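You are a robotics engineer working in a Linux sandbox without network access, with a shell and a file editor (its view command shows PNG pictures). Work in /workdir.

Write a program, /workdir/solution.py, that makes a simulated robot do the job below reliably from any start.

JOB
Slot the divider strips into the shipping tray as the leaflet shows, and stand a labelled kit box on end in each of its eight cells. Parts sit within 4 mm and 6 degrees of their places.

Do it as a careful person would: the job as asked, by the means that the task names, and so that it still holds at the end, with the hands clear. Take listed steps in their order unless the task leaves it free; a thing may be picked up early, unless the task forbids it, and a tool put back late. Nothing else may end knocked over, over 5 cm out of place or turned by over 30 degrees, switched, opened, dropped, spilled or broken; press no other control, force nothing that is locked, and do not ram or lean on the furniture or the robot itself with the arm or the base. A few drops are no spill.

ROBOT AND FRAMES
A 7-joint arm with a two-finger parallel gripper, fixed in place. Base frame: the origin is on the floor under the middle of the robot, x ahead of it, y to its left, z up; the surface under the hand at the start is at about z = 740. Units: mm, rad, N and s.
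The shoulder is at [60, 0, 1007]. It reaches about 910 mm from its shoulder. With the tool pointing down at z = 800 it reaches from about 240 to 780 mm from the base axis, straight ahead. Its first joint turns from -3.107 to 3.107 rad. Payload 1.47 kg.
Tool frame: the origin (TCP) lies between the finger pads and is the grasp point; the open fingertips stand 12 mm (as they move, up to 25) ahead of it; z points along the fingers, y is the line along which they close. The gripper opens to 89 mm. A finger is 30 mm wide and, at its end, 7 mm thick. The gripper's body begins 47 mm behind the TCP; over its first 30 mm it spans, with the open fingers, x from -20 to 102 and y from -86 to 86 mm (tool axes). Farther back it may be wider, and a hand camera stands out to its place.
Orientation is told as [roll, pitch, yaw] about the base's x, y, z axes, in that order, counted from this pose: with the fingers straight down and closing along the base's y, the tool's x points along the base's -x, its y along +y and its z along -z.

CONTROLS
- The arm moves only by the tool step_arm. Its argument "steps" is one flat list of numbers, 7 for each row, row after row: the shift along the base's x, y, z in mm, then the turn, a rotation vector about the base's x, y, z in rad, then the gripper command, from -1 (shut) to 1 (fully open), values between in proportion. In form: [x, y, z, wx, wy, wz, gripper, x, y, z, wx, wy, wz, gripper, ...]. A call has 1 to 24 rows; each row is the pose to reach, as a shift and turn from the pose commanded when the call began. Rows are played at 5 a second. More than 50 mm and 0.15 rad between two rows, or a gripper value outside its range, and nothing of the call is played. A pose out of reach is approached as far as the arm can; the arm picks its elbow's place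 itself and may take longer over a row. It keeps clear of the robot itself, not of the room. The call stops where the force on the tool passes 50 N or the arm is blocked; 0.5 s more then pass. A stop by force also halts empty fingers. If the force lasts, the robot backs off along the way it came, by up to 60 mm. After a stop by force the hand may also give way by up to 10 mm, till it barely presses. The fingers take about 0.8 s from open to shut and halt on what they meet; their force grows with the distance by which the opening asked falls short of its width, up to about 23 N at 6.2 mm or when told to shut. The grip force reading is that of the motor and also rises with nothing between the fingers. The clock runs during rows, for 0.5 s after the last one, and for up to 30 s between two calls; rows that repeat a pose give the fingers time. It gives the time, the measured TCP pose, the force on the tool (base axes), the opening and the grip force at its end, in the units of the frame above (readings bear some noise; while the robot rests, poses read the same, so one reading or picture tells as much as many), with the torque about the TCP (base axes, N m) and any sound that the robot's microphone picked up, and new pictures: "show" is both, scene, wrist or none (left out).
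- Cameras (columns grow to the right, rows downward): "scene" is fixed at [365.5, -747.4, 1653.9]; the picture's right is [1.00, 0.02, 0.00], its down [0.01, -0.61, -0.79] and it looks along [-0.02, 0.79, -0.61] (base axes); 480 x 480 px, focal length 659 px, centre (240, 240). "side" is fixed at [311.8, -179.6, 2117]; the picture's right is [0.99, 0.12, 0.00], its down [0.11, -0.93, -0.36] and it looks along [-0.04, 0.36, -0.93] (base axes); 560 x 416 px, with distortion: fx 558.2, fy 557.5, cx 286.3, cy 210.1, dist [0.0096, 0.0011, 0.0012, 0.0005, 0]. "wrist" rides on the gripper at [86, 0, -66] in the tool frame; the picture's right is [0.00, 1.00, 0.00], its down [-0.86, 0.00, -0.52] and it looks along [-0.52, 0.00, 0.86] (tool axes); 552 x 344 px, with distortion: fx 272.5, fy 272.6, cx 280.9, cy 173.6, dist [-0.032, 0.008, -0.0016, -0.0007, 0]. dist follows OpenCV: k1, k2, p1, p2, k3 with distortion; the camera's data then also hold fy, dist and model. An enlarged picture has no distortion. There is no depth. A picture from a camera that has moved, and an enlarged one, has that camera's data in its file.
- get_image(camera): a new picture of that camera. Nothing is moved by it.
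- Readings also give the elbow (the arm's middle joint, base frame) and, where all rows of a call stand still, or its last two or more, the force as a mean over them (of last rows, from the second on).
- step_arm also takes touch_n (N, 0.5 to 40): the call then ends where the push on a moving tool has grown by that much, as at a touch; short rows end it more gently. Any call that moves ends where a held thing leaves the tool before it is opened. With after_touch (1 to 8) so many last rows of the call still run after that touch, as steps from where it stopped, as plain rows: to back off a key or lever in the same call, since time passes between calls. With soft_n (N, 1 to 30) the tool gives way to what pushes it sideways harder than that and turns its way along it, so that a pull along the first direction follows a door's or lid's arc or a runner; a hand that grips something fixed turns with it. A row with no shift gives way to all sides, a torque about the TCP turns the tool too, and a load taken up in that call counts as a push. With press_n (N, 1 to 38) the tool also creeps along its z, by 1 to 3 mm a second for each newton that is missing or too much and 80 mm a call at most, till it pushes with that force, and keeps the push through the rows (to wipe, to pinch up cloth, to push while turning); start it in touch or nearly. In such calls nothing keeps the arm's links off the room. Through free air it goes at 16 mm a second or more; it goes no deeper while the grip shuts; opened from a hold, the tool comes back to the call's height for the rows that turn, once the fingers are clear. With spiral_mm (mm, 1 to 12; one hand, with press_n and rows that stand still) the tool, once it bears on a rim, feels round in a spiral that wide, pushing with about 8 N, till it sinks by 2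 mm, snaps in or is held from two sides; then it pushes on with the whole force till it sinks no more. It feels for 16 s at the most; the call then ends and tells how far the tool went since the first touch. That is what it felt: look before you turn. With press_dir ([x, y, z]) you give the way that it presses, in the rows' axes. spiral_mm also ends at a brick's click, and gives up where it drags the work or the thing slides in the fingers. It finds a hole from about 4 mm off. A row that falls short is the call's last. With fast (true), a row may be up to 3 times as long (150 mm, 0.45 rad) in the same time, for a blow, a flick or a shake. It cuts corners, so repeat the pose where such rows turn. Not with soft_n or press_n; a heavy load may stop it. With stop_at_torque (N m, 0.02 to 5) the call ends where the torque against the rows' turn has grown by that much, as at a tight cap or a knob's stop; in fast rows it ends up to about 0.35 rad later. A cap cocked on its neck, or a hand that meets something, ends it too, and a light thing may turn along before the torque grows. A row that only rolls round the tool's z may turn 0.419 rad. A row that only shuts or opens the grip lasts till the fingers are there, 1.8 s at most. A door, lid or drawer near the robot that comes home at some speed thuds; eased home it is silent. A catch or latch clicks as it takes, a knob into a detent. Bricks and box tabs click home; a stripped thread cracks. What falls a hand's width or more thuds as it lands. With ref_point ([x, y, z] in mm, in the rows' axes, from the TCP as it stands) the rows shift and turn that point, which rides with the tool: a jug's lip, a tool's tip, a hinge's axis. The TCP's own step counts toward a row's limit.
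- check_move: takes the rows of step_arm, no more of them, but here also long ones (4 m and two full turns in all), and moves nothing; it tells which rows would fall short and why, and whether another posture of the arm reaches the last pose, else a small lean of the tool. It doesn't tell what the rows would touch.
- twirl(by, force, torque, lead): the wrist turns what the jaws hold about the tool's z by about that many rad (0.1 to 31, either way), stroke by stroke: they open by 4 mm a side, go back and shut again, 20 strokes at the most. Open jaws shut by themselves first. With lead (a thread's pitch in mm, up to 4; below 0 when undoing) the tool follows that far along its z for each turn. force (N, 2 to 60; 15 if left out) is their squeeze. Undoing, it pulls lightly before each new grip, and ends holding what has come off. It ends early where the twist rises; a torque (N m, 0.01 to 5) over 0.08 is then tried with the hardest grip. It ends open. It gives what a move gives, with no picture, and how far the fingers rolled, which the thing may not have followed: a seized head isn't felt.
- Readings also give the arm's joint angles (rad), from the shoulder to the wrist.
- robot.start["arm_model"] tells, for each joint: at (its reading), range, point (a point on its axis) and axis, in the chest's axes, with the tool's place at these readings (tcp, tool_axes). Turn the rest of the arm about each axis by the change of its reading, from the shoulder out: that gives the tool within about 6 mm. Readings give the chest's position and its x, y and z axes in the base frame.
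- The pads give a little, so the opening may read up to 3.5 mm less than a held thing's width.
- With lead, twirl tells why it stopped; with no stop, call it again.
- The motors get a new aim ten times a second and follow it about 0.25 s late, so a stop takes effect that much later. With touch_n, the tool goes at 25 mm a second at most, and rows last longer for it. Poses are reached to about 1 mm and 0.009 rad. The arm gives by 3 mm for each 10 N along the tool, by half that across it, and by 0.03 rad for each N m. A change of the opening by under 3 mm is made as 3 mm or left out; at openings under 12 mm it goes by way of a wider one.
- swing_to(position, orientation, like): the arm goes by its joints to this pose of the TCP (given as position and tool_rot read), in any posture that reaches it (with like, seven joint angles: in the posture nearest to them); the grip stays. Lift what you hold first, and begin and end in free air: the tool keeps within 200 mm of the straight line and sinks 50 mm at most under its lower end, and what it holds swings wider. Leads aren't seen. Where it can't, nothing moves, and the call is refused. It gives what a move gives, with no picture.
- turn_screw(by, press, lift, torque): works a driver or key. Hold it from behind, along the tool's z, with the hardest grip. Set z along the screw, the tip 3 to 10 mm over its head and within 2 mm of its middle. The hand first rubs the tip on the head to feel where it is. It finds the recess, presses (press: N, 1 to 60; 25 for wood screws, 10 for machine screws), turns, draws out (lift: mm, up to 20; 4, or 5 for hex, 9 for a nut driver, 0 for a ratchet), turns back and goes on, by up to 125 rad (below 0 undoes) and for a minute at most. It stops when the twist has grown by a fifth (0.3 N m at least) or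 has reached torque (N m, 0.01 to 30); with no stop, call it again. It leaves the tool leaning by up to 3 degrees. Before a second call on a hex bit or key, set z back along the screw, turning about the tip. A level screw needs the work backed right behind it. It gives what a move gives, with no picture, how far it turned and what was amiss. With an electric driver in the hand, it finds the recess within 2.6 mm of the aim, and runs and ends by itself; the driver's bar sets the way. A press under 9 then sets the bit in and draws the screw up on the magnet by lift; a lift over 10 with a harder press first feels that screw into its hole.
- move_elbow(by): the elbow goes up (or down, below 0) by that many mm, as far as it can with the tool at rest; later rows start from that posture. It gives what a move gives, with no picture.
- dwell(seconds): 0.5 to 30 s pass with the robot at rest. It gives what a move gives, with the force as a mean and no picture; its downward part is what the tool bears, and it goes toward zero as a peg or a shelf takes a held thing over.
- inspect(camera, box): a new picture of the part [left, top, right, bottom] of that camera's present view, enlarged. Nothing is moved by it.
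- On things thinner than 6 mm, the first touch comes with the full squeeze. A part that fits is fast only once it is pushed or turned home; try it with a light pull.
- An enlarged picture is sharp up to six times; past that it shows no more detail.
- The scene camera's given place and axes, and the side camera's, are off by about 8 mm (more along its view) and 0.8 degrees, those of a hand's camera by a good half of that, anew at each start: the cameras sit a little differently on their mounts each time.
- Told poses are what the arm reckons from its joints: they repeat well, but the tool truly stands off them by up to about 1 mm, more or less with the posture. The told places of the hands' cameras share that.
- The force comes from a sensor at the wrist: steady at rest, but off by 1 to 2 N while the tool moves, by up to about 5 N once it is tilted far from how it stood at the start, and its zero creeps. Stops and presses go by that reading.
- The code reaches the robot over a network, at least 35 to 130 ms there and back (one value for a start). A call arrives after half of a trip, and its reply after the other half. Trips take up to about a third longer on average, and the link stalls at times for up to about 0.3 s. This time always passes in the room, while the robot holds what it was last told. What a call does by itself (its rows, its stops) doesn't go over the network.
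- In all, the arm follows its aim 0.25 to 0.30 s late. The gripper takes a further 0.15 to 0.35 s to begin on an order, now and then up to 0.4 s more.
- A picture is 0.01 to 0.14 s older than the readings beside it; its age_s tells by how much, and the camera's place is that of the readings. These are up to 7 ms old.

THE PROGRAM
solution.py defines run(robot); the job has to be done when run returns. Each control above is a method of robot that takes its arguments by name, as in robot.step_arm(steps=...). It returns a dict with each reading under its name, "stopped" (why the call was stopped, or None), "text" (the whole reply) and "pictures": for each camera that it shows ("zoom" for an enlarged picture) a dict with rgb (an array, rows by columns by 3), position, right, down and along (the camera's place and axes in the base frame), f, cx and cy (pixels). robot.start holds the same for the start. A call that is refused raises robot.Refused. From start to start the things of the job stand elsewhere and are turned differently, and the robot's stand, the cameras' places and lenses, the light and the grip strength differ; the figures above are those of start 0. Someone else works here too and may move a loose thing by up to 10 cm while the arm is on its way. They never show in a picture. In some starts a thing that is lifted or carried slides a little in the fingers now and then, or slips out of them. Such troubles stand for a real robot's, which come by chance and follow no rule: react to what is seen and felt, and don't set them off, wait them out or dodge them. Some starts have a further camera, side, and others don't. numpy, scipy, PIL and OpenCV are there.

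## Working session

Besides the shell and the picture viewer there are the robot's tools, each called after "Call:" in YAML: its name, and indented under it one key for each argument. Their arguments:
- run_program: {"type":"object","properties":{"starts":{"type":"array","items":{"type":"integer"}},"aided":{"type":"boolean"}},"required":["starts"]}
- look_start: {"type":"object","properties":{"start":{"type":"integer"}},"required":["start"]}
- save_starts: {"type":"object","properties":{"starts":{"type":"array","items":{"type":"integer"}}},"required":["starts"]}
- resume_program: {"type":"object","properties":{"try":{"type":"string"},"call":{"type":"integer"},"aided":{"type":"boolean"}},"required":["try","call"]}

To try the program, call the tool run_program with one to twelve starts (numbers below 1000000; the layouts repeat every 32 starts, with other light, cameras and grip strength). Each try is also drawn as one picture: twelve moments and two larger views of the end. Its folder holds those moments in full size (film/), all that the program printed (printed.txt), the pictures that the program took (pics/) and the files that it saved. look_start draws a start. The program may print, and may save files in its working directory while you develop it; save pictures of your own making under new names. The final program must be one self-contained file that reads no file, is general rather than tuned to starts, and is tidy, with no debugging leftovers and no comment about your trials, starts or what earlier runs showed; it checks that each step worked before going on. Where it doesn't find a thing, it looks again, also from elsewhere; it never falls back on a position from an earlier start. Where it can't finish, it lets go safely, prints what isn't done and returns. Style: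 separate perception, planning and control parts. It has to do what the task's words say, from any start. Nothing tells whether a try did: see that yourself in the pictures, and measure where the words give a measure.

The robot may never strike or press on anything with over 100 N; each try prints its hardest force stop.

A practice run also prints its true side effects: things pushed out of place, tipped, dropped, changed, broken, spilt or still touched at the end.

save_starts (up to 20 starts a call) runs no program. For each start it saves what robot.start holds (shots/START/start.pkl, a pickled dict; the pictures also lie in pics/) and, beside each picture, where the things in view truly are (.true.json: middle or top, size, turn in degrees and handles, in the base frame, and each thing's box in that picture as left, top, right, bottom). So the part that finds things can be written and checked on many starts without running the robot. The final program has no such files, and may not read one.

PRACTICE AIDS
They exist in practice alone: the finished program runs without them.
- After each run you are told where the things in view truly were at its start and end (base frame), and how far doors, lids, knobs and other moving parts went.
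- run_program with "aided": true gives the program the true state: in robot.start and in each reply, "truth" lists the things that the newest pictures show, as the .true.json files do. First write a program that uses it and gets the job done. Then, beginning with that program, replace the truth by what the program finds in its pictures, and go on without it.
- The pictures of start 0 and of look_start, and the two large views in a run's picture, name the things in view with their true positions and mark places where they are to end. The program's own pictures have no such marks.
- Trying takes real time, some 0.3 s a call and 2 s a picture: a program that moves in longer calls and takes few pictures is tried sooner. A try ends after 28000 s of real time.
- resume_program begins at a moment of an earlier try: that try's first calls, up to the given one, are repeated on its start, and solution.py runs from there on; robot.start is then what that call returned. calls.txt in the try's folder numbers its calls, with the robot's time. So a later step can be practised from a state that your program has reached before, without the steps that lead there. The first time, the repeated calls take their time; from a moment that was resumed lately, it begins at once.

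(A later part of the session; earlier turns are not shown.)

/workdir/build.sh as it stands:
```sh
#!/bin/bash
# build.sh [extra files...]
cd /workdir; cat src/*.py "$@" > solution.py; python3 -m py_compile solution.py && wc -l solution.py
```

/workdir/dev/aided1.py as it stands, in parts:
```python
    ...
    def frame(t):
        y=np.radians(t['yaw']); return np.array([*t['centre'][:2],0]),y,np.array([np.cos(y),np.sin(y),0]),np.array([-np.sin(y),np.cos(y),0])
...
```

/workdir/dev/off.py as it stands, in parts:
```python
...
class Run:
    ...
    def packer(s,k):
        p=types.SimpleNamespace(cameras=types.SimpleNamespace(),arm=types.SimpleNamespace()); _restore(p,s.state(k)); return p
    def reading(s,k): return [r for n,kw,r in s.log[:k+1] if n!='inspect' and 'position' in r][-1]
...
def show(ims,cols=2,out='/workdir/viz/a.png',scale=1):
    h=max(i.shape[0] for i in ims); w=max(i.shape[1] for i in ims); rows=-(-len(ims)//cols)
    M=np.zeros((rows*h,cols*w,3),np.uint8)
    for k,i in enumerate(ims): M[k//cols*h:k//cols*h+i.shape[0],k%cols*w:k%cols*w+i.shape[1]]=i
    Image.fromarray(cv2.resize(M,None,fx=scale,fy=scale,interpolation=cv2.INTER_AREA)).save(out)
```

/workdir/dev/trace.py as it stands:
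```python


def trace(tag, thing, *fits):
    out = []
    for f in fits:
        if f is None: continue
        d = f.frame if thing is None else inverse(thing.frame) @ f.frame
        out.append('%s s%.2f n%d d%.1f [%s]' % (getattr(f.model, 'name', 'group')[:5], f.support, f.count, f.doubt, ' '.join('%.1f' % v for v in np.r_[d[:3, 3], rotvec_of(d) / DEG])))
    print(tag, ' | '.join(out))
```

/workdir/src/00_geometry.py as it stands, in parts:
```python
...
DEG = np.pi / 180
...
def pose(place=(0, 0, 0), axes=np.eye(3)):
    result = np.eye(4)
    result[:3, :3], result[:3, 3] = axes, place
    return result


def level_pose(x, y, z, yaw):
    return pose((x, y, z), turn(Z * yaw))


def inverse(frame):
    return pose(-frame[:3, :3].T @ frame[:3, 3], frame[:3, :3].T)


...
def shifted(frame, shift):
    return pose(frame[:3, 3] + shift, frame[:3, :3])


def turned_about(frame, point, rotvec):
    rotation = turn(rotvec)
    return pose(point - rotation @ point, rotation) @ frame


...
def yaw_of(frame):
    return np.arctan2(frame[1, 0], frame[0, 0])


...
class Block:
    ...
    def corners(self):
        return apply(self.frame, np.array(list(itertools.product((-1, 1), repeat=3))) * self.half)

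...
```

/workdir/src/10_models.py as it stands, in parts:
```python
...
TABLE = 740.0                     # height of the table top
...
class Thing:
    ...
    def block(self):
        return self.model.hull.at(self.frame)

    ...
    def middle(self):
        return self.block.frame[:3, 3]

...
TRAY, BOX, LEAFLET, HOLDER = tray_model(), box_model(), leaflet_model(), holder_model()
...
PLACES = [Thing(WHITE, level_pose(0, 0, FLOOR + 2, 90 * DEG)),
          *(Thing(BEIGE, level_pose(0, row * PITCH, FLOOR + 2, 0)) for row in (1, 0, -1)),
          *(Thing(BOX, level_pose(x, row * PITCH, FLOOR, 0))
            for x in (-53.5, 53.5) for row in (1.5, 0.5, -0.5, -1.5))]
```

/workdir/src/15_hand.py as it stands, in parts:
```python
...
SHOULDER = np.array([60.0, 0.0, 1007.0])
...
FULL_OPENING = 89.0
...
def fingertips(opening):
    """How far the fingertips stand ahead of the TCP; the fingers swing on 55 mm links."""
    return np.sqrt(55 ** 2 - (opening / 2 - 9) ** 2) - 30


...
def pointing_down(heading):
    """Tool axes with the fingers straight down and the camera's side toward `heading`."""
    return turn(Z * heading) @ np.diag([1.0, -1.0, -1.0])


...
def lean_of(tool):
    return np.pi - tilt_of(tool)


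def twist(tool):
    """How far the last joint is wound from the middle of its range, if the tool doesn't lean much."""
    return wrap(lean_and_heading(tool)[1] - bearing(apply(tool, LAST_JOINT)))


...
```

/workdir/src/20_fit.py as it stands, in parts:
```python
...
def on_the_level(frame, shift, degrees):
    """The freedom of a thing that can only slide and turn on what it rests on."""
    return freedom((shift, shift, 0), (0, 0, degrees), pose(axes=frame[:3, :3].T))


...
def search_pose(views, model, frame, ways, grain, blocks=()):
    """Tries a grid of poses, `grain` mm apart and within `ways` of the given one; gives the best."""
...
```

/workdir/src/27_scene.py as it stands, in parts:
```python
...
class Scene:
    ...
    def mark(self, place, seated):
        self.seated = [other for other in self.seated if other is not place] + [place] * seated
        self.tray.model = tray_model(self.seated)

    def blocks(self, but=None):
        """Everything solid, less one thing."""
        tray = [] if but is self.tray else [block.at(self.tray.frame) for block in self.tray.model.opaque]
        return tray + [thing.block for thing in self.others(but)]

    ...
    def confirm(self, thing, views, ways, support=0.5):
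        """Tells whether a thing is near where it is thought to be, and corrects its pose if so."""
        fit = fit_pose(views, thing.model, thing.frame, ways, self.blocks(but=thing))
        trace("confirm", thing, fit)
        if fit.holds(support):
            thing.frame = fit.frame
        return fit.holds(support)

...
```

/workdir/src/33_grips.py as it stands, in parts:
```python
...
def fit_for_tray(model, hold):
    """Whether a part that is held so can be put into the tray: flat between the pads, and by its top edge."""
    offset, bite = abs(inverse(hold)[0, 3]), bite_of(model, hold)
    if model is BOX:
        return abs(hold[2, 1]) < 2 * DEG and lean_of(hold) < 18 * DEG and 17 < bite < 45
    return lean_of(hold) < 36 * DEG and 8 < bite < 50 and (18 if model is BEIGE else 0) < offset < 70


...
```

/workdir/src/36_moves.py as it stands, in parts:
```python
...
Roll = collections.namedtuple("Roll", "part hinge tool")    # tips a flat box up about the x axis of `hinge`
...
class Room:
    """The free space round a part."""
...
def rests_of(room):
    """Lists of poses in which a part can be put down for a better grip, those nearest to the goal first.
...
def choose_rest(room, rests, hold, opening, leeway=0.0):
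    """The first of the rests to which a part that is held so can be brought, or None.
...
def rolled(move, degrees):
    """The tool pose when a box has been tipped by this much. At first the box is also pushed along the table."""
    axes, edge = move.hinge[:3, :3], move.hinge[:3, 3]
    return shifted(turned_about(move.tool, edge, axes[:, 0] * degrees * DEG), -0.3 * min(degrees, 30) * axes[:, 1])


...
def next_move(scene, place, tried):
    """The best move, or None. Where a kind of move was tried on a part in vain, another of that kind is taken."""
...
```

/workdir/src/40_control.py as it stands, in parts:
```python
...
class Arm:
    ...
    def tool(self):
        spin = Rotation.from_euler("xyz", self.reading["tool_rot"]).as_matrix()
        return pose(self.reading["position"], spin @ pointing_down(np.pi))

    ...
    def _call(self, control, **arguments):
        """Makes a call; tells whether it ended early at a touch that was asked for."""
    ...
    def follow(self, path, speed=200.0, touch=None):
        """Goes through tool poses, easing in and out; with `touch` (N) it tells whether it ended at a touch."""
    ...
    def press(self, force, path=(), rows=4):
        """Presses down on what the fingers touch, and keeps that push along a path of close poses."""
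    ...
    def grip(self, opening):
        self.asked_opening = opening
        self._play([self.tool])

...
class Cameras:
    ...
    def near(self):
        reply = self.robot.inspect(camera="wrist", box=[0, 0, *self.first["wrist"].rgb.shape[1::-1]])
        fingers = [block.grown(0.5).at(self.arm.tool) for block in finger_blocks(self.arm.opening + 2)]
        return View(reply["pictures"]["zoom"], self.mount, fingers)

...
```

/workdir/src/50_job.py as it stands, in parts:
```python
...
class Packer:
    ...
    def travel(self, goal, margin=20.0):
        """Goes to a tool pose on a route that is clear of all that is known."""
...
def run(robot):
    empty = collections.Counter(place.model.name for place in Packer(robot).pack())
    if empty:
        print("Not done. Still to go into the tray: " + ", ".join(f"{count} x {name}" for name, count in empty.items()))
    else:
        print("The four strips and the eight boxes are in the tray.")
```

```bash
cd /workdir && for d in runs/*; do f=$d/printed.txt; [ -f $f ] && grep -nE "left the tool|slipped out" $f | grep -v emulated | head -2 | sed "s|^|${d#runs/} |" | cut -c1-170; done; ls runs | sed 's/.*_start//' | sort -n | uniq | tr '\n' ' '
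```

```text
005_start1 51:stopped in row 3: the held thing left the tool; the commanded pose is now the measured one
005_start1 52: t 36.4 [588.3, 244.6, 869.9] [-0.002, 0.002, -0.925] F [0.0, 0.6, -0.4] [-0.1, 0.01, -0.02] o 0.0 22.9 stopped in row 3: the held thing left the tool; the 
005_start3 27:stopped in row 12: the held thing left the tool; the commanded pose is now the measured one
005_start3 28:INSERT t 20.0 [495.6, 279.8, 861.8] [-0.004, 0.002, -2.073] F [0.1, -0.3, -0.5] [0.05, 0.03, 0.0] o 0.0 20.8 stopped in row 12: the held thing left the tool
005_start4 428:grip t 267.0 [540.8, 240.1, 1016.6] [-0.028, 0.002, 2.571] F [-0.1, 0.0, 0.8] [-0.07, 0.02, -0.01] o 55.6 0.8 stopped in row 2: the held thing left the too
008_start0 54:  #37 t88 [520.1, 12.7, 944.1] [-0.002, -0.005, 2.698] [-0.5, -0.1, 0.0] 0.0 row 7: the held thing left the tool; the commande
008_start0 55:Looking again: the arm stopped in row 7: the held thing left the tool; the commanded pose is now the measured one.
010_start16 177:  #156 t277 [297.6, 422.6, 1083.1] [-0.005, -0.001, -0.817] [-0.6, 0.0, -0.1] 15.6 row 4: the held thing left the tool; the commande heard: thud
010_start16 178:Looking again: the arm stopped in row 4: the held thing left the tool; the commanded pose is now the measured one.
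017_start4 28:  #210 t370 [709.5, -50.6, 814.7] [-0.366, -0.009, 0.778] [-0.5, 0.5, 1.3] 75.6 row 9: the held thing left the tool; the commande
017_start4 38:<run_path>.Trouble: the arm stopped in row 9: the held thing left the tool; the commanded pose is now the measured one
018_start4 31:  #214 t377 [674.5, -21.3, 811.0] [-0.969, -0.005, 0.787] [-2.4, -2.6, 2.3] 88.8 row 9: the held thing left the tool; the commande
018_start4 32:H the arm stopped in row 9: the held thing left the tool; the commanded pose is now the measured one
021_start34 84:  #63 t130 [585.8, 84.3, 927.4] [0.0, 0.007, 2.555] [-0.4, -0.1, 0.2] 0.0 row 6: the held thing left the tool; the commande
021_start34 85:Looking again: the arm stopped in row 6: the held thing left the tool; the commanded pose is now the measured one.
021_start35 372:  #333 t560 [443.4, 515.7, 974.8] [0.009, -0.004, 2.541] [0.0, -0.3, -0.6] 12.8 row 5: the held thing left the tool; the commande
021_start35 373:Looking again: the arm stopped in row 5: the held thing left the tool; the commanded pose is now the measured one.
021_start36 340:  #303 t523 [374.0, 559.2, 1073.3] [-0.091, -0.036, 2.358] [0.0, 0.0, -0.4] 9.4 row 6: the held thing left the tool; the commande heard: thud
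021_start36 341:Looking again: the arm stopped in row 6: the held thing left the tool; the commanded pose is now the measured one.
021_start41 218:  #191 t326 [290.5, 425.5, 1058.3] [0.005, 0.0, -0.548] [-0.8, 0.3, 0.1] 28.8 row 7: the held thing left the tool; the commande heard: thud
021_start41 219:Looking again: the arm stopped in row 7: the held thing left the tool; the commanded pose is now the measured one.
022_start4 25:  #49 t115 [475.7, 319.0, 774.0] [-0.042, 0.002, 2.407] [1.4, 1.0, 1.5] 22.8 row 1: the held thing left the tool; the commande
022_start4 40:<run_path>.Trouble: the arm stopped in row 1: the held thing left the tool; the commanded pose is now the measured one
023_start4 26:  #50 t113 [470.7, 314.1, 764.1] [-0.026, 0.002, 2.41] [0.0, 0.2, 0.0] 82.0 row 1: the held thing left the tool; the commande
023_start4 41:<run_path>.Trouble: the arm stopped in row 1: the held thing left the tool; the commanded pose is now the measured one
026_start4 26:  #50 t116 [479.7, 322.3, 761.8] [-0.024, 0.002, 2.412] [-0.2, -0.2, 2.7] 82.8 row 1: the held thing left the tool; the commande
026_start4 41:<run_path>.Trouble: the arm stopped in row 1: the held thing left the tool; the commanded pose is now the measured one
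029_start77 193:  #171 t295 [363.4, 366.1, 995.8] [0.004, -0.002, -0.792] [0.1, -0.1, -0.2] 11.2 row 6: the held thing left the tool; the commande
029_start77 194:Looking again: the arm stopped in row 6: the held thing left the tool; the commanded pose is now the measured one.
030_start75 1:Looking again: the arm stopped in row 4: the held thing left the tool; the commanded pose is now the measured one.
046_start99 622:  #606 t1060 [204.7, 433.5, 807.2] [1.101, 0.0, -2.468] [1.5, -1.2, 1.3] 88.9 row 4: the held thing left the tool; the commande
046_start99 623:Looking again: the arm stopped in row 4: the held thing left the tool; the commanded pose is now the measured one.
0 1 2 3 4 5 6 7 8 9 11 12 13 16 32 33 34 35 36 37 38 39 40 41 42 43 44 45 46 47 48 49 50 51 64 65 66 67 68 69 70 71 72 73 74 75 76 77 78 79 80 81 82 83 96 97 98 99 
```

View /workdir/start0/pics/000_side.png

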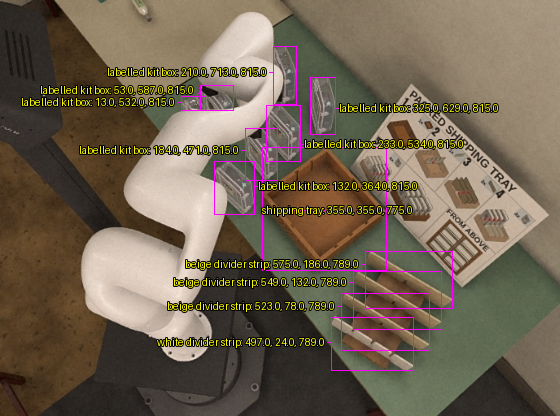

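```bash
cd /workdir && cat dev/t10.py dev/t12.py; grep -rn "move_elbow" dev/*.py runs/*/calls.txt | head -5; grep -lE "near the robot's" runs/*/printed.txt
```

```text
exec(open('/workdir/dev/off.py').read())
import re
ims=[]
def desc(move):
    if move is None: return None
    return f"{type(move).__name__} {move.part.middle} tilt {tilt_of(move.part.frame) / DEG:.0f}" + (f" cost {move.grip.cost:.0f} open {move.grip.opening} depth {move.grip.depth} lean {lean_of(move.part.frame @ move.grip.tool) / DEG:.0f} final {fit_for_tray(move.part.model,move.grip.hold)}" if isinstance(move, Take) else "")+(f" by {move.path[-1][:3,3]-move.path[0][:3,3]}" if isinstance(move,Slide) else '')
for d in sorted(x.split('/')[-1] for a in sys.argv[1:] for x in glob.glob(f'/workdir/runs/{a}*')):
    txt=open(f'/workdir/runs/{d}/printed.txt').read()
    if 'TRUE' not in txt: continue
    R=Run(d); n=len(R.log)-1; sc=R.packer(n).scene
    V=[v for v in R.views(n-26) if v.cam=='wrist']; t0=time.time(); sc.find_table(V); t1=time.time()
    R.log[n][2]['state']['table']=sc.table.points[sc.table.vertices]; pickle.dump(R.log,open(R.d+'/log.pkl','wb'))
    place=next(p for p in PLACES if p not in sc.seated)
    m=next_move(sc,place,[]); t2=time.time()
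    print(d,n,'%.1f %.1f'%(t1-t0,t2-t1),desc(m))
    im=np.full((330,330,3),255,np.uint8); P=lambda p:np.int32((np.array(p)[...,:2]*(1,-1)+(300,1050))/4.2)
    cv2.polylines(im,[P(sc.table.points[sc.table.vertices])],True,(0,160,0))
    for b in sc.blocks(): cv2.polylines(im,[cv2.convexHull(P(b.corners()))],True,(0,0,0))
    cv2.circle(im,tuple(map(int,P(SHOULDER))),15,(0,0,0))
    def hand(T,o,c):
        for b in finger_blocks(o)+body_blocks(o): cv2.polylines(im,[cv2.convexHull(P(b.at(T).corners()))],True,c)
    if isinstance(m,Take):
        hand(m.part.frame@m.grip.tool,m.grip.opening,(255,0,0))
        if not fit_for_tray(m.part.model,m.grip.hold):
            room=Room(sc,m.part); rest=choose_rest(room,itertools.chain.from_iterable(rests_of(room)),m.grip.hold,m.grip.opening)
            cv2.polylines(im,[cv2.convexHull(P(Thing(m.part.model,rest).block.corners()))],True,(0,0,255)); m.part.frame=rest
            m2=next_move(sc,place,[]); print('      then',desc(m2), 'rest lean %.0f'%(lean_of(rest@m.grip.tool)/DEG), 'bend %.0f'%(Posture(m2.part.frame@m2.grip.tool).bend/DEG)); hand(m2.part.frame@m2.grip.tool,20,(200,0,200))
    cv2.putText(im,d,(5,320),0,.5,(0,0,0)); ims.append(im)
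show(ims,4)
"""Plays the planner on made-up fallen parts, with ideal outcomes."""
exec(open('/workdir/dev/off.py').read())
rng=np.random.default_rng(int(sys.argv[1])); kinds=sys.argv[2].split(','); N=int(sys.argv[3])
bases=[Run(d) for d in ('029_start71','029_start74','029_start77','028_start46','028_start48','028_start65')]
def desc(m):
    if isinstance(m,Take): return f"T{lean_of(m.part.frame @ m.grip.tool) / DEG:.0f}"+(f"d{m.grip.depth}" if m.grip.depth else '')
    return 'R' if isinstance(m,Roll) else f"S{np.linalg.norm(m.path[-1][:3,3]-m.path[0][:3,3]):.0f}"
for trial in range(N):
    kind=kinds[trial%len(kinds)]; R=bases[rng.integers(len(bases))]; sc=R.packer(len(R.log)-1).scene
    model=BEIGE if kind=='strip' else BOX
    sc.seated=[]; sc.loose=[t for t in sc.loose if t.model is BOX and t.upright and kind=='strip']
    for p in PLACES[:3 if kind=='strip' else 11]: sc.mark(p,True)
    place=PLACES[len(sc.seated)]
    att={'flat':(21,X*np.pi/2*rng.choice([-1,1])),'strip':(2,X*np.pi/2*rng.choice([-1,1])),'side':(49,Y*np.pi/2*rng.choice([-1,1])),'head':(75,Y*np.pi),'up':(75,0*Y)}[kind]
    while True:
        c=apply(sc.tray.frame,((1 if kind=='strip' else -1)*rng.uniform(100,480),rng.uniform(-170,300),att[0]))
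        part=Thing(model,level_pose(*c,rng.uniform(0,7))@pose(axes=turn(att[1]))@inverse(model.hull.frame))
        if depth_inside(sc.table,c)>10 and radius(c)<790 and is_clear(model.skin,[part.frame],[sc.tray.block,*sc.blocks()],1): break
    sc.loose.append(part); tried=[]; out=[]; t0=time.time(); ok=False
    for _ in range(9):
        m=next_move(sc,place,tried)
        if not m: break
        tried.append((type(m),part.frame)); out.append(desc(m))
        if isinstance(m,Slide): part.frame=m.path[-1]@inverse(m.path[0])@part.frame
        elif isinstance(m,Roll): part.frame=shifted(turned_about(part.frame,m.hinge[:3,3],m.hinge[:3,0]*np.pi/2),-14*m.hinge[:3,1])
        elif fit_for_tray(model,m.grip.hold): ok=True; break
        else:
            room=Room(sc,part); part.frame=choose_rest(room,itertools.chain.from_iterable(rests_of(room)),m.grip.hold,m.grip.opening,5.); out[-1]+=f">{lean_of(part.frame@m.grip.tool)/DEG:.0f}"
    print(trial,kind,apply(inverse(sc.tray.frame),c)[:2].round(),round(radius(c)),' '.join(out),'' if ok else 'FAIL','%.0fs'%(time.time()-t0),flush=True)
dev/post.py:7:        arm.reading=robot.move_elbow(by=60); J('elbow'); print(arm.reading['text'][:300])
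runs/007_start2/calls.txt:2:2 2.3 s move_elbow
runs/008_start0/printed.txt
runs/046_start98/printed.txt
```

```bash
cd /workdir && cat dev/post.py | head -30; cut -c1-260 runs/007_start2/printed.txt | head -24; grep -n -B3 "near the robot's" runs/008_start0/printed.txt | head -8 | cut -c1-200
```

```text
def run(robot):
    arm=Arm(robot)
    def J(tag): print(tag,np.array(arm.reading['joint angles']),arm.reading['elbow'],round(twist(arm.tool),2))
    J('start'); print(robot.start['arm_model'])
    arm.move(shifted(arm.tool,Z*(1100-arm.tool[2,3]))); J('up')
    try:
        arm.reading=robot.move_elbow(by=60); J('elbow'); print(arm.reading['text'][:300])
    except Exception as e: print(e)
    def unwind():
        q=arm.reading['joint angles']
        arm.reading=robot.swing_to(position=arm.reading['position'],orientation=arm.reading['tool_rot'],like=[float(bearing(arm.tool[:3,3])),q[1],0,q[3],0,q[5],-float(twist(arm.tool))]); J('swing'); print(arm.reading['text'][:200])
    unwind()
    for r in (450,380,540):
        for a in (90,70,50,30,10,-10,30,70):
            arm.move(pose(polar(a*DEG,r,1100),pointing_down((a+90)*DEG))); J('r%d a%d'%(r,a))
    for tw in (150,0,-150): arm.move(pose(polar(70*DEG,430,1080),pointing_down((70+tw)*DEG))); J('tw')
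    unwind()
    print(robot.check_move(steps=[300,300,0,0,0,0,1]))
start [ 1.36 -0.81 -0.76  2.18 -0.52  1.6  -2.39] [57.2, -189.0, 1237.0] 2.94
{'at': [1.36397, -0.80948, -0.76411, 2.17712, -0.5236, 1.60466, -2.38604], 'range': [[-3.05433, 3.05433], [-2.02458, 2.05949], [-3.05433, 3.05433], [-0.05236, 3.15905], [-3.05433, 3.05433], [-1.65806, 3.10669], [-3.05433, 3.05433]], 'point': [[60.0, 0.0, 0.0],
  #1 t1 [385.8, 68.7, 1100.3] [0.004, -0.002, 0.004] [0.2, -0.1, 0.0] 88.8 
up [ 1.37 -0.78 -0.73  2.08 -0.49  1.67 -2.4 ] [59.0, -182.0, 1242.9] 2.94
  #2 t2 [386.1, 69.4, 1099.8] [0.002, -0.002, 0.004] [0.0, 0.1, 0.0] 88.8 
elbow [ 0.56 -0.5  -0.25  2.12 -0.12  1.51 -2.81] [-16.0, -62.0, 1287.9] 2.94
t: 2.3
position: [386.1, 69.4, 1099.8]
tool_rot: [0.002, -0.002, 0.004]
contact_force: [0.0, 0.1, 0.0]
ft_torque: [0.0, -0.01, 0.0]
opening: 88.8
gripper_force: 0.0
joint angles: [0.555, -0.504, -0.253, 2.115, -0.12, 1.515, -2.806]
elbow: [-16.0, -62.0, 1287.9]
chest position: [-0.1, 0.0, 1007.0]
ch
  #3 t4 [386.1, 69.8, 1099.8] [0.002, -0.002, 0.004] [0.0, -0.1, -0.1] 88.8 
swing [ 0.23 -0.48 -0.01  2.12 -0.01  1.5  -2.93] [-28.0, -21.1, 1291.0] 2.94
t: 3.5
position: [386.1, 69.8, 1099.8]
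tool_rot: [0.002, -0.002, 0.004]
contact_force: [0.0, -0.1, -0.1]
ft_torque: [0.01, 0.0, 0.01]
92-  #65 t150 [479.7, 531.0, 1057.5] [-0.122, 0.298, 2.415] [0.2, 0.1, 0.4] 88.8 
93-  #67 t153 [294.9, 635.0, 1058.0] [-0.115, 0.296, 2.733] [-0.2, -0.2, 0.3] 88.8 
94-  #69 t155 [86.8, 676.5, 1057.4] [-0.122, 0.3, 3.04] [0.3, 0.1, 0.6] 88.8 
95:  #71 t158 [-60.5, 665.4, 1058.7] [-0.119, 0.292, -3.019] [-2.7, -0.2, 0.4] 88.8 row 7: the arm was blocked (arm near the robot's 
96:Looking again: the arm stopped in row 7: the arm was blocked (arm near the robot's body); the commanded pose is now the measured one.
```

```bash
cd /workdir && for s in 80 81 97; do echo == $s; grep -nE "^stock|^--- |Looking|^add|^rest" runs/046_start$s/printed.txt | tail -22 | sed "s/('leafl.*//" | cut -c1-150; done
```

```text
== 80
243:--- place 7 Take [203.62 564.95 815.  ] tilt 0 cost 0 open 58.0 depth None lean 0 
269:--- place 8 Take [234.14 635.68 815.  ] tilt 0 cost 0 open 58.0 depth None lean 0 
284:Looking again: the held thing left the tool (emulated).
312:add False kit b s0.03 n68 d3.6 [-2.7 0.5 -6.7 0.9 2.4 -0.2]
313:stock [('kit b', 504.0, 586.0, 0), ('kit b', 143.0, 505.0, 0), ('kit b', 387.0, 689.0, 0), 
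331:add False kit b s0.02 n100 d3.2 [-0.8 2.8 -7.8 2.7 0.4 -0.9]
332:stock [('kit b', 504.0, 586.0, 0), ('kit b', 387.0, 689.0, 0), ('kit b', 143.0, 505.0, 0), 
350:add False kit b s0.02 n146 d2.9 [5.8 1.6 0.1 0.5 -4.2 -1.0]
351:stock [('kit b', 504.0, 587.0, 0), ('kit b', 386.0, 689.0, 0), ('kit b', 142.0, 506.0, 0), 
352:--- place 8 Take [142.39 505.51 815.  ] tilt 0 cost 0 open 58.0 depth None lean 0 
388:--- place 9 Take [503.95 586.55 815.  ] tilt 0 cost 26 open 62.0 depth None lean 8 
398:rest [354.24 536.1  740.  ] tilt 0 lean 7 
407:--- place 9 Take [354.72 536.22 815.  ] tilt 0 cost 0 open 58.0 depth None lean 0 
443:--- place 10 Take [386.5  689.22 815.  ] tilt 0 cost 38 open 64.0 depth None lean 14 
452:rest [337.78 589.65 740.  ] tilt 0 lean 11 
461:--- place 10 Take [338.06 590.97 815.  ] tilt 0 cost 0 open 58.0 depth None lean 0 
495:Looking again: no kit box is there to be taken.
518:add False kit b s0.48 n232 d0.4 [441.0 468.5 953.4 41.0 77.4 -26.8]
519:stock [
533:add True kit b s0.80 n953 d0.3 [852.2 123.9 764.0 28.4 -94.6 -106.5]
534:stock [('kit b', 805.0, 181.0, 81), 
535:Looking again: no kit box is there to be taken.
== 81
608:add True kit b s0.72 n1464 d0.2 [314.0 565.2 788.6 30.4 -86.1 30.5]
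609:stock [('kit b', 191.0, 248.0, 90), ('kit b', 256.0, 518.0, 90), 
610:--- place 10 Take [255.61 518.09 788.8 ] tilt 90 cost 43 open 64.0 depth None lean 15 
618:rest [255.58 517.36 740.  ] tilt 0 lean 75 
627:--- place 10 Take [261.18 513.81 815.  ] tilt 0 cost 0 open 58.0 depth None lean 0 
631:Looking again: the kit box or a part near it isn't where it was.
655:add True kit b s0.65 n1172 d0.4 [257.9 517.1 740.6 -0.6 0.1 159.3]
656:add True kit b s0.73 n1004 d0.2 [238.5 309.8 762.8 86.9 -29.7 -29.6]
657:stock [('kit b', 257.0, 517.0, 0), ('kit b', 192.0, 251.0, 90), 
658:--- place 10 Take [257.39 517.29 815.56] tilt 0 cost 4 open 58.0 depth None lean 4 
695:--- place 11 Slide [192.45 250.64 762.21] tilt 90 
725:add False kit b s0.07 n117 d0.8 [215.9 286.8 762.3 87.5 -27.5 -27.6]
728:add True kit b s0.68 n1214 d0.2 [276.5 416.4 762.0 85.0 -35.4 -35.4]
729:stock [('kit b', 223.0, 364.0, 90), 
730:--- place 11 Slide [223.23 363.62 761.85] tilt 90 
761:add False kit b s0.45 n369 d0.4 [299.9 410.7 762.9 83.4 -40.3 -41.2]
764:add True kit b s0.77 n539 d0.2 [318.2 424.4 762.7 83.7 -40.6 -41.3]
765:stock [('kit b', 259.0, 379.0, 90), 
766:Looking again: no kit box is there to be taken.
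792:add True kit b s0.76 n531 d0.2 [318.3 424.4 763.0 83.6 -40.7 -41.3]
793:stock [('kit b', 259.0, 379.0, 90), 
794:Looking again: no kit box is there to be taken.
== 97
432:rest [145.48 638.37 740.  ] tilt 0 lean 20 
441:--- place 9 Take [145.12 638.59 815.  ] tilt 0 cost 0 open 58.0 depth None lean 0 
475:--- place 10 Slide [357.9  662.34 782.29] tilt 72 
507:add False kit b s0.38 n797 d0.2 [302.1 607.4 753.0 -65.9 28.4 -41.4]
508:add True kit b s0.86 n1255 d0.2 [414.9 696.9 761.3 -84.8 35.9 -36.4]
511:add True kit b s0.81 n1714 d0.1 [290.0 595.2 761.8 -85.4 36.0 -36.3]
512:stock [('kit b', 469.0, 749.0, 90), ('kit b', 344.0, 647.0, 91), 
513:--- place 10 Slide [344.15 647.14 761.  ] tilt 91 
545:add True kit b s0.88 n1225 d0.2 [414.8 697.0 761.2 -84.8 35.9 -36.3]
546:add False kit b s0.25 n461 d0.3 [300.6 605.5 762.5 -87.4 36.8 -35.8]
549:add True kit b s0.84 n1994 d0.1 [231.7 539.9 761.2 -84.8 36.1 -36.3]
550:stock [('kit b', 469.0, 749.0, 90), ('kit b', 286.0, 592.0, 90), 
551:--- place 10 Slide [468.94 748.94 761.15] tilt 90 
583:add False kit b s0.10 n135 d0.8 [434.8 686.9 757.2 -85.9 31.8 -32.3]
584:add True kit b s0.81 n1720 d0.2 [231.7 540.0 761.6 -84.6 36.7 -35.8]
587:add True kit b s0.82 n1470 d0.2 [357.7 681.0 761.8 -88.3 20.9 -21.0]
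588:stock [('kit b', 286.0, 592.0, 90), ('kit b', 391.0, 748.0, 90), 
589:Looking again: no kit box is there to be taken.
611:add True kit b s0.82 n1473 d0.2 [357.7 681.3 761.4 -88.3 20.9 -21.1]
612:add True kit b s0.82 n1744 d0.2 [231.7 540.1 761.2 -84.6 36.6 -35.9]
613:stock [('kit b', 391.0, 748.0, 90), ('kit b', 286.0, 592.0, 90), 
614:Looking again: no kit box is there to be taken.
```

```bash
cd /workdir && cat > dev/t13.py <<'EOF'
"""Top view of a logged state, and the planner played on it with ideal outcomes. args: run[:call] ..."""
exec(open('/workdir/dev/off.py').read())
ims=[]
def desc(m):
    if isinstance(m,Take): return f"T{lean_of(m.part.frame @ m.grip.tool) / DEG:.0f}"+(f"d{m.grip.depth}" if m.grip.depth else '')
    return 'R' if isinstance(m,Roll) else f"S{np.linalg.norm(m.path[-1][:3,3]-m.path[0][:3,3]):.0f}"
for a in sys.argv[1:]:
    d,_,k=a.partition(':'); R=Run(d); sc=R.packer(int(k or len(R.log)-1)).scene
    im=np.full((400,400,3),255,np.uint8); P=lambda p:np.int32((np.array(p)[...,:2]*(1,-1)+(250,1000))/3.1)
    cv2.polylines(im,[P(sc.table.points[sc.table.vertices])],True,(0,160,0))
    for b in sc.blocks(): cv2.polylines(im,[cv2.convexHull(P(b.corners()))],True,(0,0,0))
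    cv2.circle(im,tuple(map(int,P(SHOULDER))),15,(0,0,0)); out=[]; t0=time.time()
    for place in [p for p in PLACES if p not in sc.seated]:
        tried=[]; ok=False
        for _ in range(12):
            m=next_move(sc,place,tried)
            if not m: break
            part=m.part; tried.append((type(m),part.frame)); out.append(desc(m))
            if isinstance(m,Slide): part.frame=m.path[-1]@inverse(m.path[0])@part.frame
            elif isinstance(m,Roll): part.frame=shifted(turned_about(part.frame,m.hinge[:3,3],m.hinge[:3,0]*np.pi/2),-14*m.hinge[:3,1])
            elif fit_for_tray(part.model,m.grip.hold): ok=True; sc.loose.remove(part); sc.mark(place,True); out[-1]+='|'; break
            else:
                room=Room(sc,part); part.frame=choose_rest(room,itertools.chain.from_iterable(rests_of(room)),m.grip.hold,m.grip.opening,5.); out[-1]+=f">{lean_of(part.frame@m.grip.tool)/DEG:.0f}"
            cv2.polylines(im,[cv2.convexHull(P(part.block.corners()))],True,(255,0,0))
        if not ok: out.append('FAIL'); break
    print(a,' '.join(out),'%.0fs'%(time.time()-t0))
    cv2.putText(im,a,(5,390),0,.5,(0,0,0)); ims.append(im)
show(ims,3)
EOF
python3 dev/t13.py 046_start80 046_start81 046_start97 046_start96:440 046_start98:480 046_start99:530
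```

```text
046_start80 FAIL 7s
046_start81 FAIL 11s
046_start97 FAIL 28s
046_start96:440 S80 R T15>75 T0| 5s
046_start98:480 S80 S40 R T15>75 T0| 16s
046_start99:530 S130 FAIL 11s
```

View /workdir/viz/a.png

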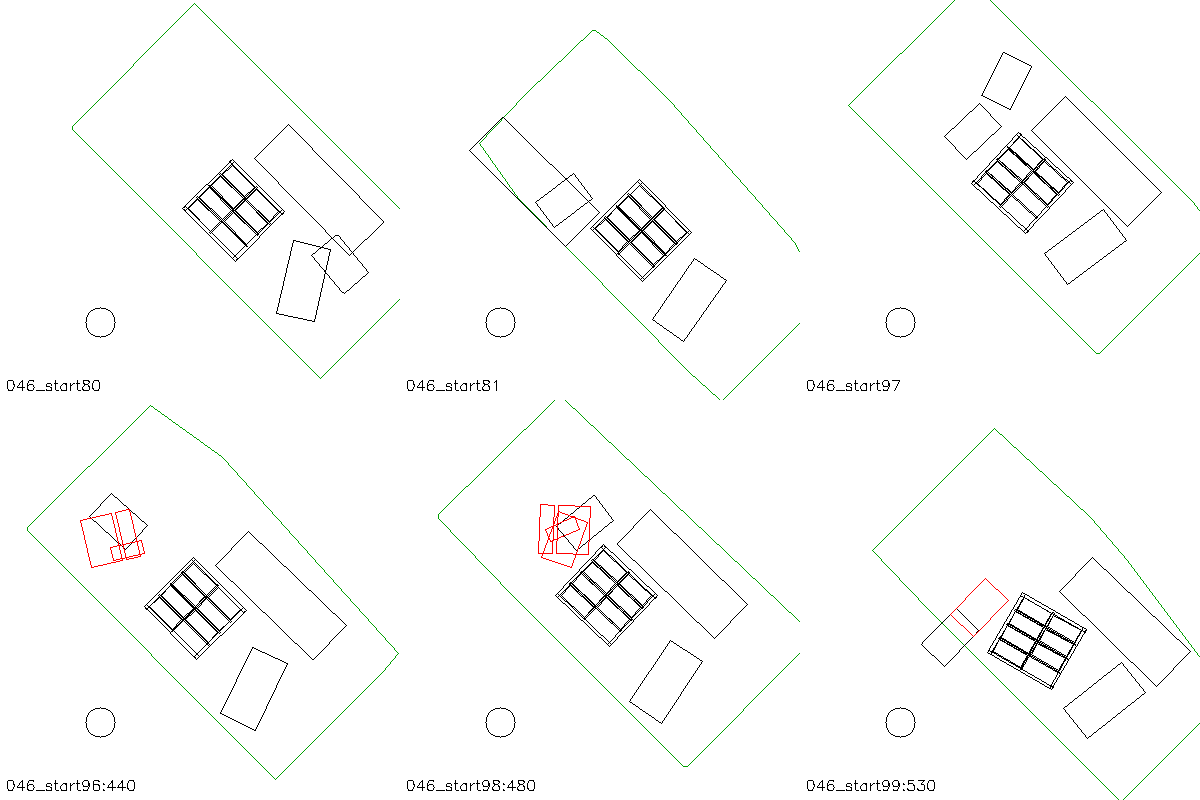

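```bash
cd /workdir && ls viz | head -40; ls runs/001* runs/002* | head -30; grep -n "^fixture leafl" runs/046_start81/printed.txt | cut -c1-200
```

```text
a.png
b.png
c.png
d.png
m_scene0.png
m_scene1.png
m_side0.png
m_side1.png
m_wrist0.png
m_wrist1.png
runs/002_start1:
calls.txt
film
film.png
pics
printed.txt
solution.py
30:fixture leafl s0.97 n304 d0.2 [649.9 339.9 740.0 0.0 0.0 -43.5] | leafl s0.46 n269 d0.6 [366.7 133.3 740.0 0.0 0.0 -45.0]
252:fixture leafl s0.97 n253 d0.2 [649.9 339.8 740.0 0.0 0.0 -43.5] | leafl s0.76 n145 d0.3 [730.5 263.5 740.0 0.0 0.0 -43.4]
280:fixture leafl s0.93 n461 d0.2 [649.7 339.9 740.0 0.0 0.0 -43.5] | leafl s0.67 n286 d0.2 [730.3 263.5 740.0 0.0 0.0 -43.4]
309:fixture leafl s0.94 n532 d0.1 [649.8 339.9 740.0 0.0 0.0 -43.5] | leafl s0.68 n330 d0.2 [730.3 263.5 740.0 0.0 0.0 -43.4]
458:fixture leafl s0.98 n253 d0.2 [649.8 339.8 740.0 0.0 0.0 -43.5] | leafl s0.76 n146 d0.3 [730.4 263.5 740.0 0.0 0.0 -43.4]
561:fixture leafl s1.00 n187 d0.2 [649.8 340.0 740.0 0.0 0.0 -43.5] | leafl s0.38 n172 d0.3 [36.6 462.2 740.0 0.0 0.0 -44.8]
602:fixture leafl s1.00 n219 d0.2 [649.9 339.9 740.0 0.0 0.0 -43.5] | leafl s0.39 n215 d0.3 [332.4 166.8 740.0 0.0 0.0 -45.0]
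652:fixture leafl s1.00 n210 d0.2 [649.6 339.9 740.0 0.0 0.0 -43.5] | leafl s0.50 n186 d0.5 [117.2 681.6 740.0 -0.0 -0.0 -135.0]
723:fixture leafl s1.00 n180 d0.3 [649.6 339.9 740.0 0.0 0.0 -43.5] | leafl s0.36 n214 d0.5 [368.2 131.0 740.0 0.0 0.0 -45.4]
759:fixture leafl s0.46 n267 d0.3 [115.1 384.2 740.0 0.0 0.0 -45.0] | leafl s0.41 n234 d0.4 [358.6 141.4 740.0 0.0 0.0 -45.0]
790:fixture leafl s0.45 n259 d0.3 [114.8 384.6 740.0 0.0 0.0 -45.0] | leafl s0.40 n228 d0.3 [114.6 384.4 740.0 0.0 0.0 -45.0]ls: cannot access 'runs/001*': No such file or directory
```

```bash
cd /workdir && cat src/10_models.py | sed -n 95,217p; ls runs/046_start83/pics | head -30 | tr '\n' ' '
```

```text
            ends = apply(strip.block.frame, strip.block.half * [(0.05 * half, side, 1), (0.9 * half, side, 1)])
            if all(box.block.distance(ends).max() > 9 for box in contents if box.model is BOX):
                model.add(EDGE, ends, -side * strip.frame[:3, 1])
    return model


def strip_model(name, length, upper_slots, lower_slots):
    model = Model(name, (length, 4.0, 88.0), GREY, 4.0)
    model.opaque.append(model.hull)
    end, face, top = length / 2, 2.0, 88.0
    stops = [-end - 6, *upper_slots, end + 6]
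    for side in (-1, 1):
        y, x = side * face, side * end
        for a, b in zip(stops, stops[1:]):
            model.add(EDGE, [(a + 7, y, top), (b - 7, y, top)], -side * Y)
        model.add(EDGE, [(x, -0.6, top), (x, 0.6, top)], -side * X, weight=5.0)
        model.add(EITHER, [(x, -0.6, 0), (x, 0.6, 0)], weight=5.0)
        model.add(EITHER, [(-end, y, top), (-end, y, 0), (end, y, 0), (end, y, top)])
        for slots, low, high in ((upper_slots, top / 2, top - 4), (lower_slots, 4, top / 2)):
            for slot, flank in itertools.product(slots, (-2.75, 2.75)):
                model.add(EITHER, [(slot + flank, y, low), (slot + flank, y, high)])
                gap = np.array([slot, y, (low + high) / 2])
                model.marks.append(Mark(gap + 3 * flank * X, gap, 14 * Z, side * Y, GREY))
    return model


def rounded_ring(y, left, right, bottom, top, bend):
    """The corners of a rounded rectangle across the y axis."""
    middles = [(right - bend, top - bend), (left + bend, top - bend),
               (left + bend, bottom + bend), (right - bend, bottom + bend)]
    ring = [(x + bend * np.cos(angle), y, z + bend * np.sin(angle))
            for quarter, (x, z) in enumerate(middles)
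            for angle in (quarter + np.linspace(0, 1, 5)) * np.pi / 2]
    return ring + ring[:1]


def box_model():
    """A clear box with its lid and label toward -y and its latches toward x.

    Inside are a tan carton and a teal one, which has a pale diamond on its top.
    """
    model = Model("kit box", BOX_SIZE, (0.5, 0.0, 0.5), 4.0)
    model.opaque.append(Block.between((-40, -17, -2), (38, 17, 131)))
    model.add(BEAD, rounded_ring(20.1, -42.6, 40.4, 5.1, 144.9, 8.8), width=1.7)
    model.add(BEAD, rounded_ring(-10.4, -47.8, 46.1, 0.2, 149.8, 13.5), 2 * Y, width=2.0)
    model.add(BEAD, rounded_ring(-19.6, -46.3, 44.1, 1.8, 148.2, 11.4), width=2.5)
    model.add(BEAD, rounded_ring(-20.2, -31.7, 29.5, 18.5, 131.5, 2.0), width=1.2)
    diamond = np.array([28.3, 6.7, 132.6])
    model.outline(EDGE, [diamond + 6.1 * tip for tip in (X, Y, -X, -Y)])
    model.marks = [Mark((9, -20.5, 94), (-10, -20.5, 56), 6 * Z, -Y, GREY),
                   Mark((-28, -5, 75), (28, -4, 75), 25 * Z, -Y, WARM),
                   Mark((-15, 15, 66), (28, 17, 66), 22 * Z, Y, WARM),
                   Mark((48, -4, 116), (48, -4, 95), 4 * Z, X, GREY),
                   Mark((48, -4, 32), (48, -4, 53), 4 * Z, X, GREY),
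                   Mark((-39, 5, 75), (-45, 20, 75), 20 * Z, -X, WARM),
                   Mark(diamond, diamond + (7, 7, 0), 2 * X, Z, GREY)]
    return model


def leaflet_model():
    """An A3 board that leans back; its origin is the middle of its lower edge."""
    model = Model("leaflet", (420.0, 4.0, 297.0), GREY, 10.0)
    lean = pose(4.8 * Z, turn(-29.3 * DEG * X))
    model.hull = model.hull.at(lean)
    model.outline(EDGE, apply(lean, [(-210, 0, 0), (210, 0, 0), (210, 0, 297), (-210, 0, 297)]))
    return model


def holder_model():
    """The wooden block in whose slots the strips stand."""
    model = Model("strip holder", (120.0, 230.0, 22.0), BROWN, 4.0)
    model.opaque.append(model.hull)
    model.outline(EDGE, [(-60, -115, 22), (60, -115, 22), (60, 115, 22), (-60, 115, 22)])
    return model


class Thing:
    """A model at a pose."""

    def __init__(self, model, frame):
        self.model, self.frame = model, frame

    @property
    def block(self):
        return self.model.hull.at(self.frame)

    @property
    def middle(self):
        return self.block.frame[:3, 3]

    @property
    def upright(self):
        return tilt_of(self.frame) < 7 * DEG

    def overlaps(self, other, gap=3.0):
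        """Whether the two can't both be there."""
        core = Block(self.block.frame, np.maximum(self.block.half - 7, 0.1))
        return other.block.distance(core.skin(8.0)).min() < gap


class Group:
    """Several things that are fitted as one model."""

    def __init__(self, things):
        self.pieces = [thing.model.at(thing.frame) for thing in things]
        self.points = np.vstack([piece.points for piece in self.pieces])
        opaque = [block for piece in self.pieces for block in piece.opaque]
        for piece in self.pieces:
            piece.opaque = opaque


TRAY, BOX, LEAFLET, HOLDER = tray_model(), box_model(), leaflet_model(), holder_model()
WHITE = strip_model("white strip", 203.0, (-PITCH, 0, PITCH), ())
BEIGE = strip_model("beige strip", 217.0, (), (0,))

# The places in the tray's frame, in the leaflet's order: the white strip, the beige strips across
# it, the left column of boxes and then the right one, with their labels to the front.
PLACES = [Thing(WHITE, level_pose(0, 0, FLOOR + 2, 90 * DEG)),
          *(Thing(BEIGE, level_pose(0, row * PITCH, FLOOR + 2, 0)) for row in (1, 0, -1)),
          *(Thing(BOX, level_pose(x, row * PITCH, FLOOR, 0))
            for x in (-53.5, 53.5) for row in (1.5, 0.5, -0.5, -1.5))]


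000_scene.json 000_scene.png 000_side.json 000_side.png 000_wrist.json 000_wrist.png 005_zoom.json 005_zoom.png 007_zoom.json 007_zoom.png 010_zoom.json 010_zoom.png 012_zoom.json 012_zoom.png 015_zoom.json 015_zoom.png 017_zoom.json 017_zoom.png 020_zoom.json 020_zoom.png 023_zoom.json 023_zoom.png 025_zoom.json 025_zoom.png 029_zoom.json 029_zoom.png 031_zoom.json 031_zoom.png 032_zoom.json 032_zoom.png 
```

```bash
cd /workdir && python3 - <<'EOF'
from PIL import Image
import glob
fs=sorted(glob.glob('runs/046_start83/pics/*zoom.png'))
for f in fs[:16]: print(f, Image.open(f).size)
EOF
```

```text
runs/046_start83/pics/005_zoom.png (552, 347)
runs/046_start83/pics/007_zoom.png (552, 347)
runs/046_start83/pics/010_zoom.png (552, 347)
runs/046_start83/pics/012_zoom.png (552, 347)
runs/046_start83/pics/015_zoom.png (552, 347)
runs/046_start83/pics/017_zoom.png (552, 347)
runs/046_start83/pics/020_zoom.png (552, 347)
runs/046_start83/pics/023_zoom.png (552, 347)
runs/046_start83/pics/025_zoom.png (552, 347)
runs/046_start83/pics/029_zoom.png (552, 347)
runs/046_start83/pics/031_zoom.png (552, 347)
runs/046_start83/pics/032_zoom.png (480, 480)
runs/046_start83/pics/034_zoom.png (480, 480)
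runs/046_start83/pics/037_zoom.png (552, 347)
runs/046_start83/pics/040_zoom.png (552, 347)
runs/046_start83/pics/044_zoom.png (552, 347)
```

```bash
cd /workdir && python3 - <<'EOF'
from PIL import Image
a=Image.open('runs/046_start83/pics/031_zoom.png'); b=Image.open('runs/046_start83/pics/023_zoom.png'); c=Image.open('runs/046_start83/pics/032_zoom.png')
M=Image.new('RGB',(552+694,694)); M.paste(a,(0,0)); M.paste(b,(0,347)); M.paste(c.crop((220,80,480,340)).resize((694,694),Image.BICUBIC),(552,0)); M.save('viz/a.png')
EOF
```

```text
(no output)
```

View /workdir/viz/a.png

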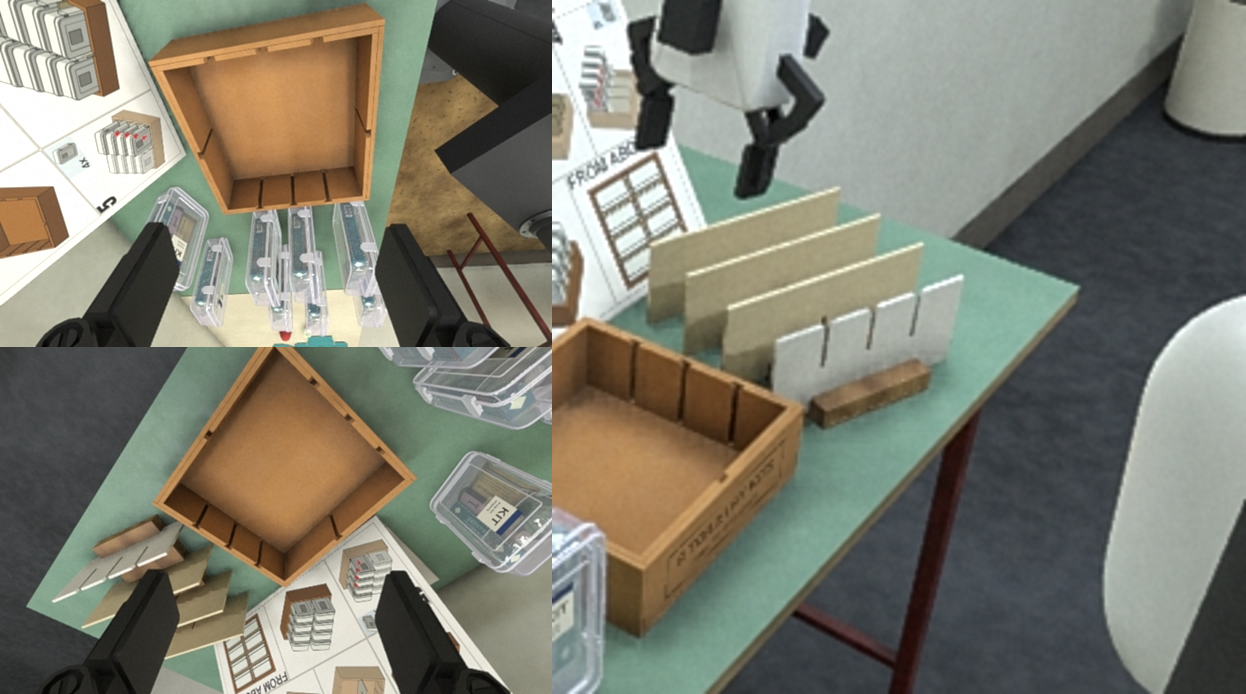

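```bash
cd /workdir && cat > dev/exp11.py <<'EOF'


def experiment(p, rec):
    arm = p.arm; part = p.scene.loose[0]
    def true():
        p.cameras.near()
        ts = [t for t in rec.truth if 'box' in t['name'] and np.linalg.norm(np.array(t['centre']) - part.middle) < 110]
        return ts and (round(ts[0]['tilt']), ts[0]['foot_top_z'])
    def J(): return np.round(np.degrees(arm.reading['joint angles'])).astype(int)
    n = 0
    for variant in ('V0', 'V1', 'V2', 'V3', 'V0', 'V1', 'V2', 'V3'):
      for rep in range(2):
        width, height = BOX.size[:2]
        tip = np.array([0, width, height - FULL_OPENING * np.sin(16 * DEG)])
        opts = []
        for way, heading in itertools.product((0, np.pi), repeat=2):
            hinge = level_pose(*part.middle[:2], TABLE, yaw_of(part.frame[:, 2:]) + way) @ pose(-width / 2 * Y)
            level = pose(tip + (0, -FULL_OPENING / 2, fingertips(FULL_OPENING)), pointing_down(heading))
            opts.append(Roll(part, hinge, hinge @ turned_about(level, tip, -16 * DEG * X)))
        move = next(m for m in opts if abs(twist(m.tool)) < 1.5 and m.hinge[0, 1] * (-1) ** n < 0); n += 1
        across = move.hinge[:3, 1]
        arm.asked_opening = FULL_OPENING
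        p.travel(shifted(move.tool, 6 * across + 50 * Z), margin=12.0)
        j0 = J(); arm._call(rec.move_elbow, by=200); print('elbow', j0, J())
        arm.move(shifted(move.tool, 6 * across + 5 * Z), touch=4.0)
        arm.move(shifted(move.tool, -3 * across + 5 * Z), touch=4.0)
        force = {'V3': 7.0}.get(variant, 13.0)
        arm.press(force, rows=5)
        if variant in ('V1', 'V3'):
            arm.asked_opening = 85.5; arm.press(force, rows=4)
        if variant == 'V2':
            arm.asked_opening = 83; arm.press(force, rows=4)
        move = Roll(part, shifted(move.hinge, -3 * across), arm.tool)
        z0 = arm.tool[2, 3]
        with contextlib.suppress(Trouble):
            arm.press(force, [rolled(move, a) for a in np.arange(1.7, 24, 1.7)], rows=0)
        print('RESULT', variant, rep, true(), 'sunk %.1f' % (arm.tool[2, 3] - rolled(move, 23.8)[2, 3]), arm.opening, arm.reading['contact_force'], arm.reading['ft_torque'])
        if rep == 0:
            j0 = J()
            with contextlib.suppress(Trouble): arm._call(rec.move_elbow, by=200)
            print('RESULT elbow', j0, J(), true(), arm.reading['contact_force'], arm.reading['position'])
        with contextlib.suppress(Trouble):
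            arm.follow([shifted(rolled(move, a), (-0.3 * (24 - a)) * across + (24 - a) / 4 * Z) for a in np.arange(20, -1, -4)], speed=40.0)
        arm.asked_opening = FULL_OPENING
        with contextlib.suppress(Trouble): arm.move(shifted(arm.tool, 5 * Z + 2 * across))
        arm.move(shifted(arm.tool, 60 * Z))
        views = [p.cameras.near()]
        part.frame = search_pose(views, BOX, part.frame, on_the_level(part.frame, 30, 8), 3.0, p.scene.blocks(but=part))
        p.scene.confirm(part, views, on_the_level(part.frame, 4, 2))
EOF
./build.sh dev/trace.py dev/exp11.py dev/harness.py; sed -n 488,492p runs/046_start96/calls.txt
```

```text
2322 solution.py
488 858.7 s step_arm
489 858.7 s inspect
490 858.8 s inspect
491 882.5 s step_arm
492 886.1 s step_arm
```

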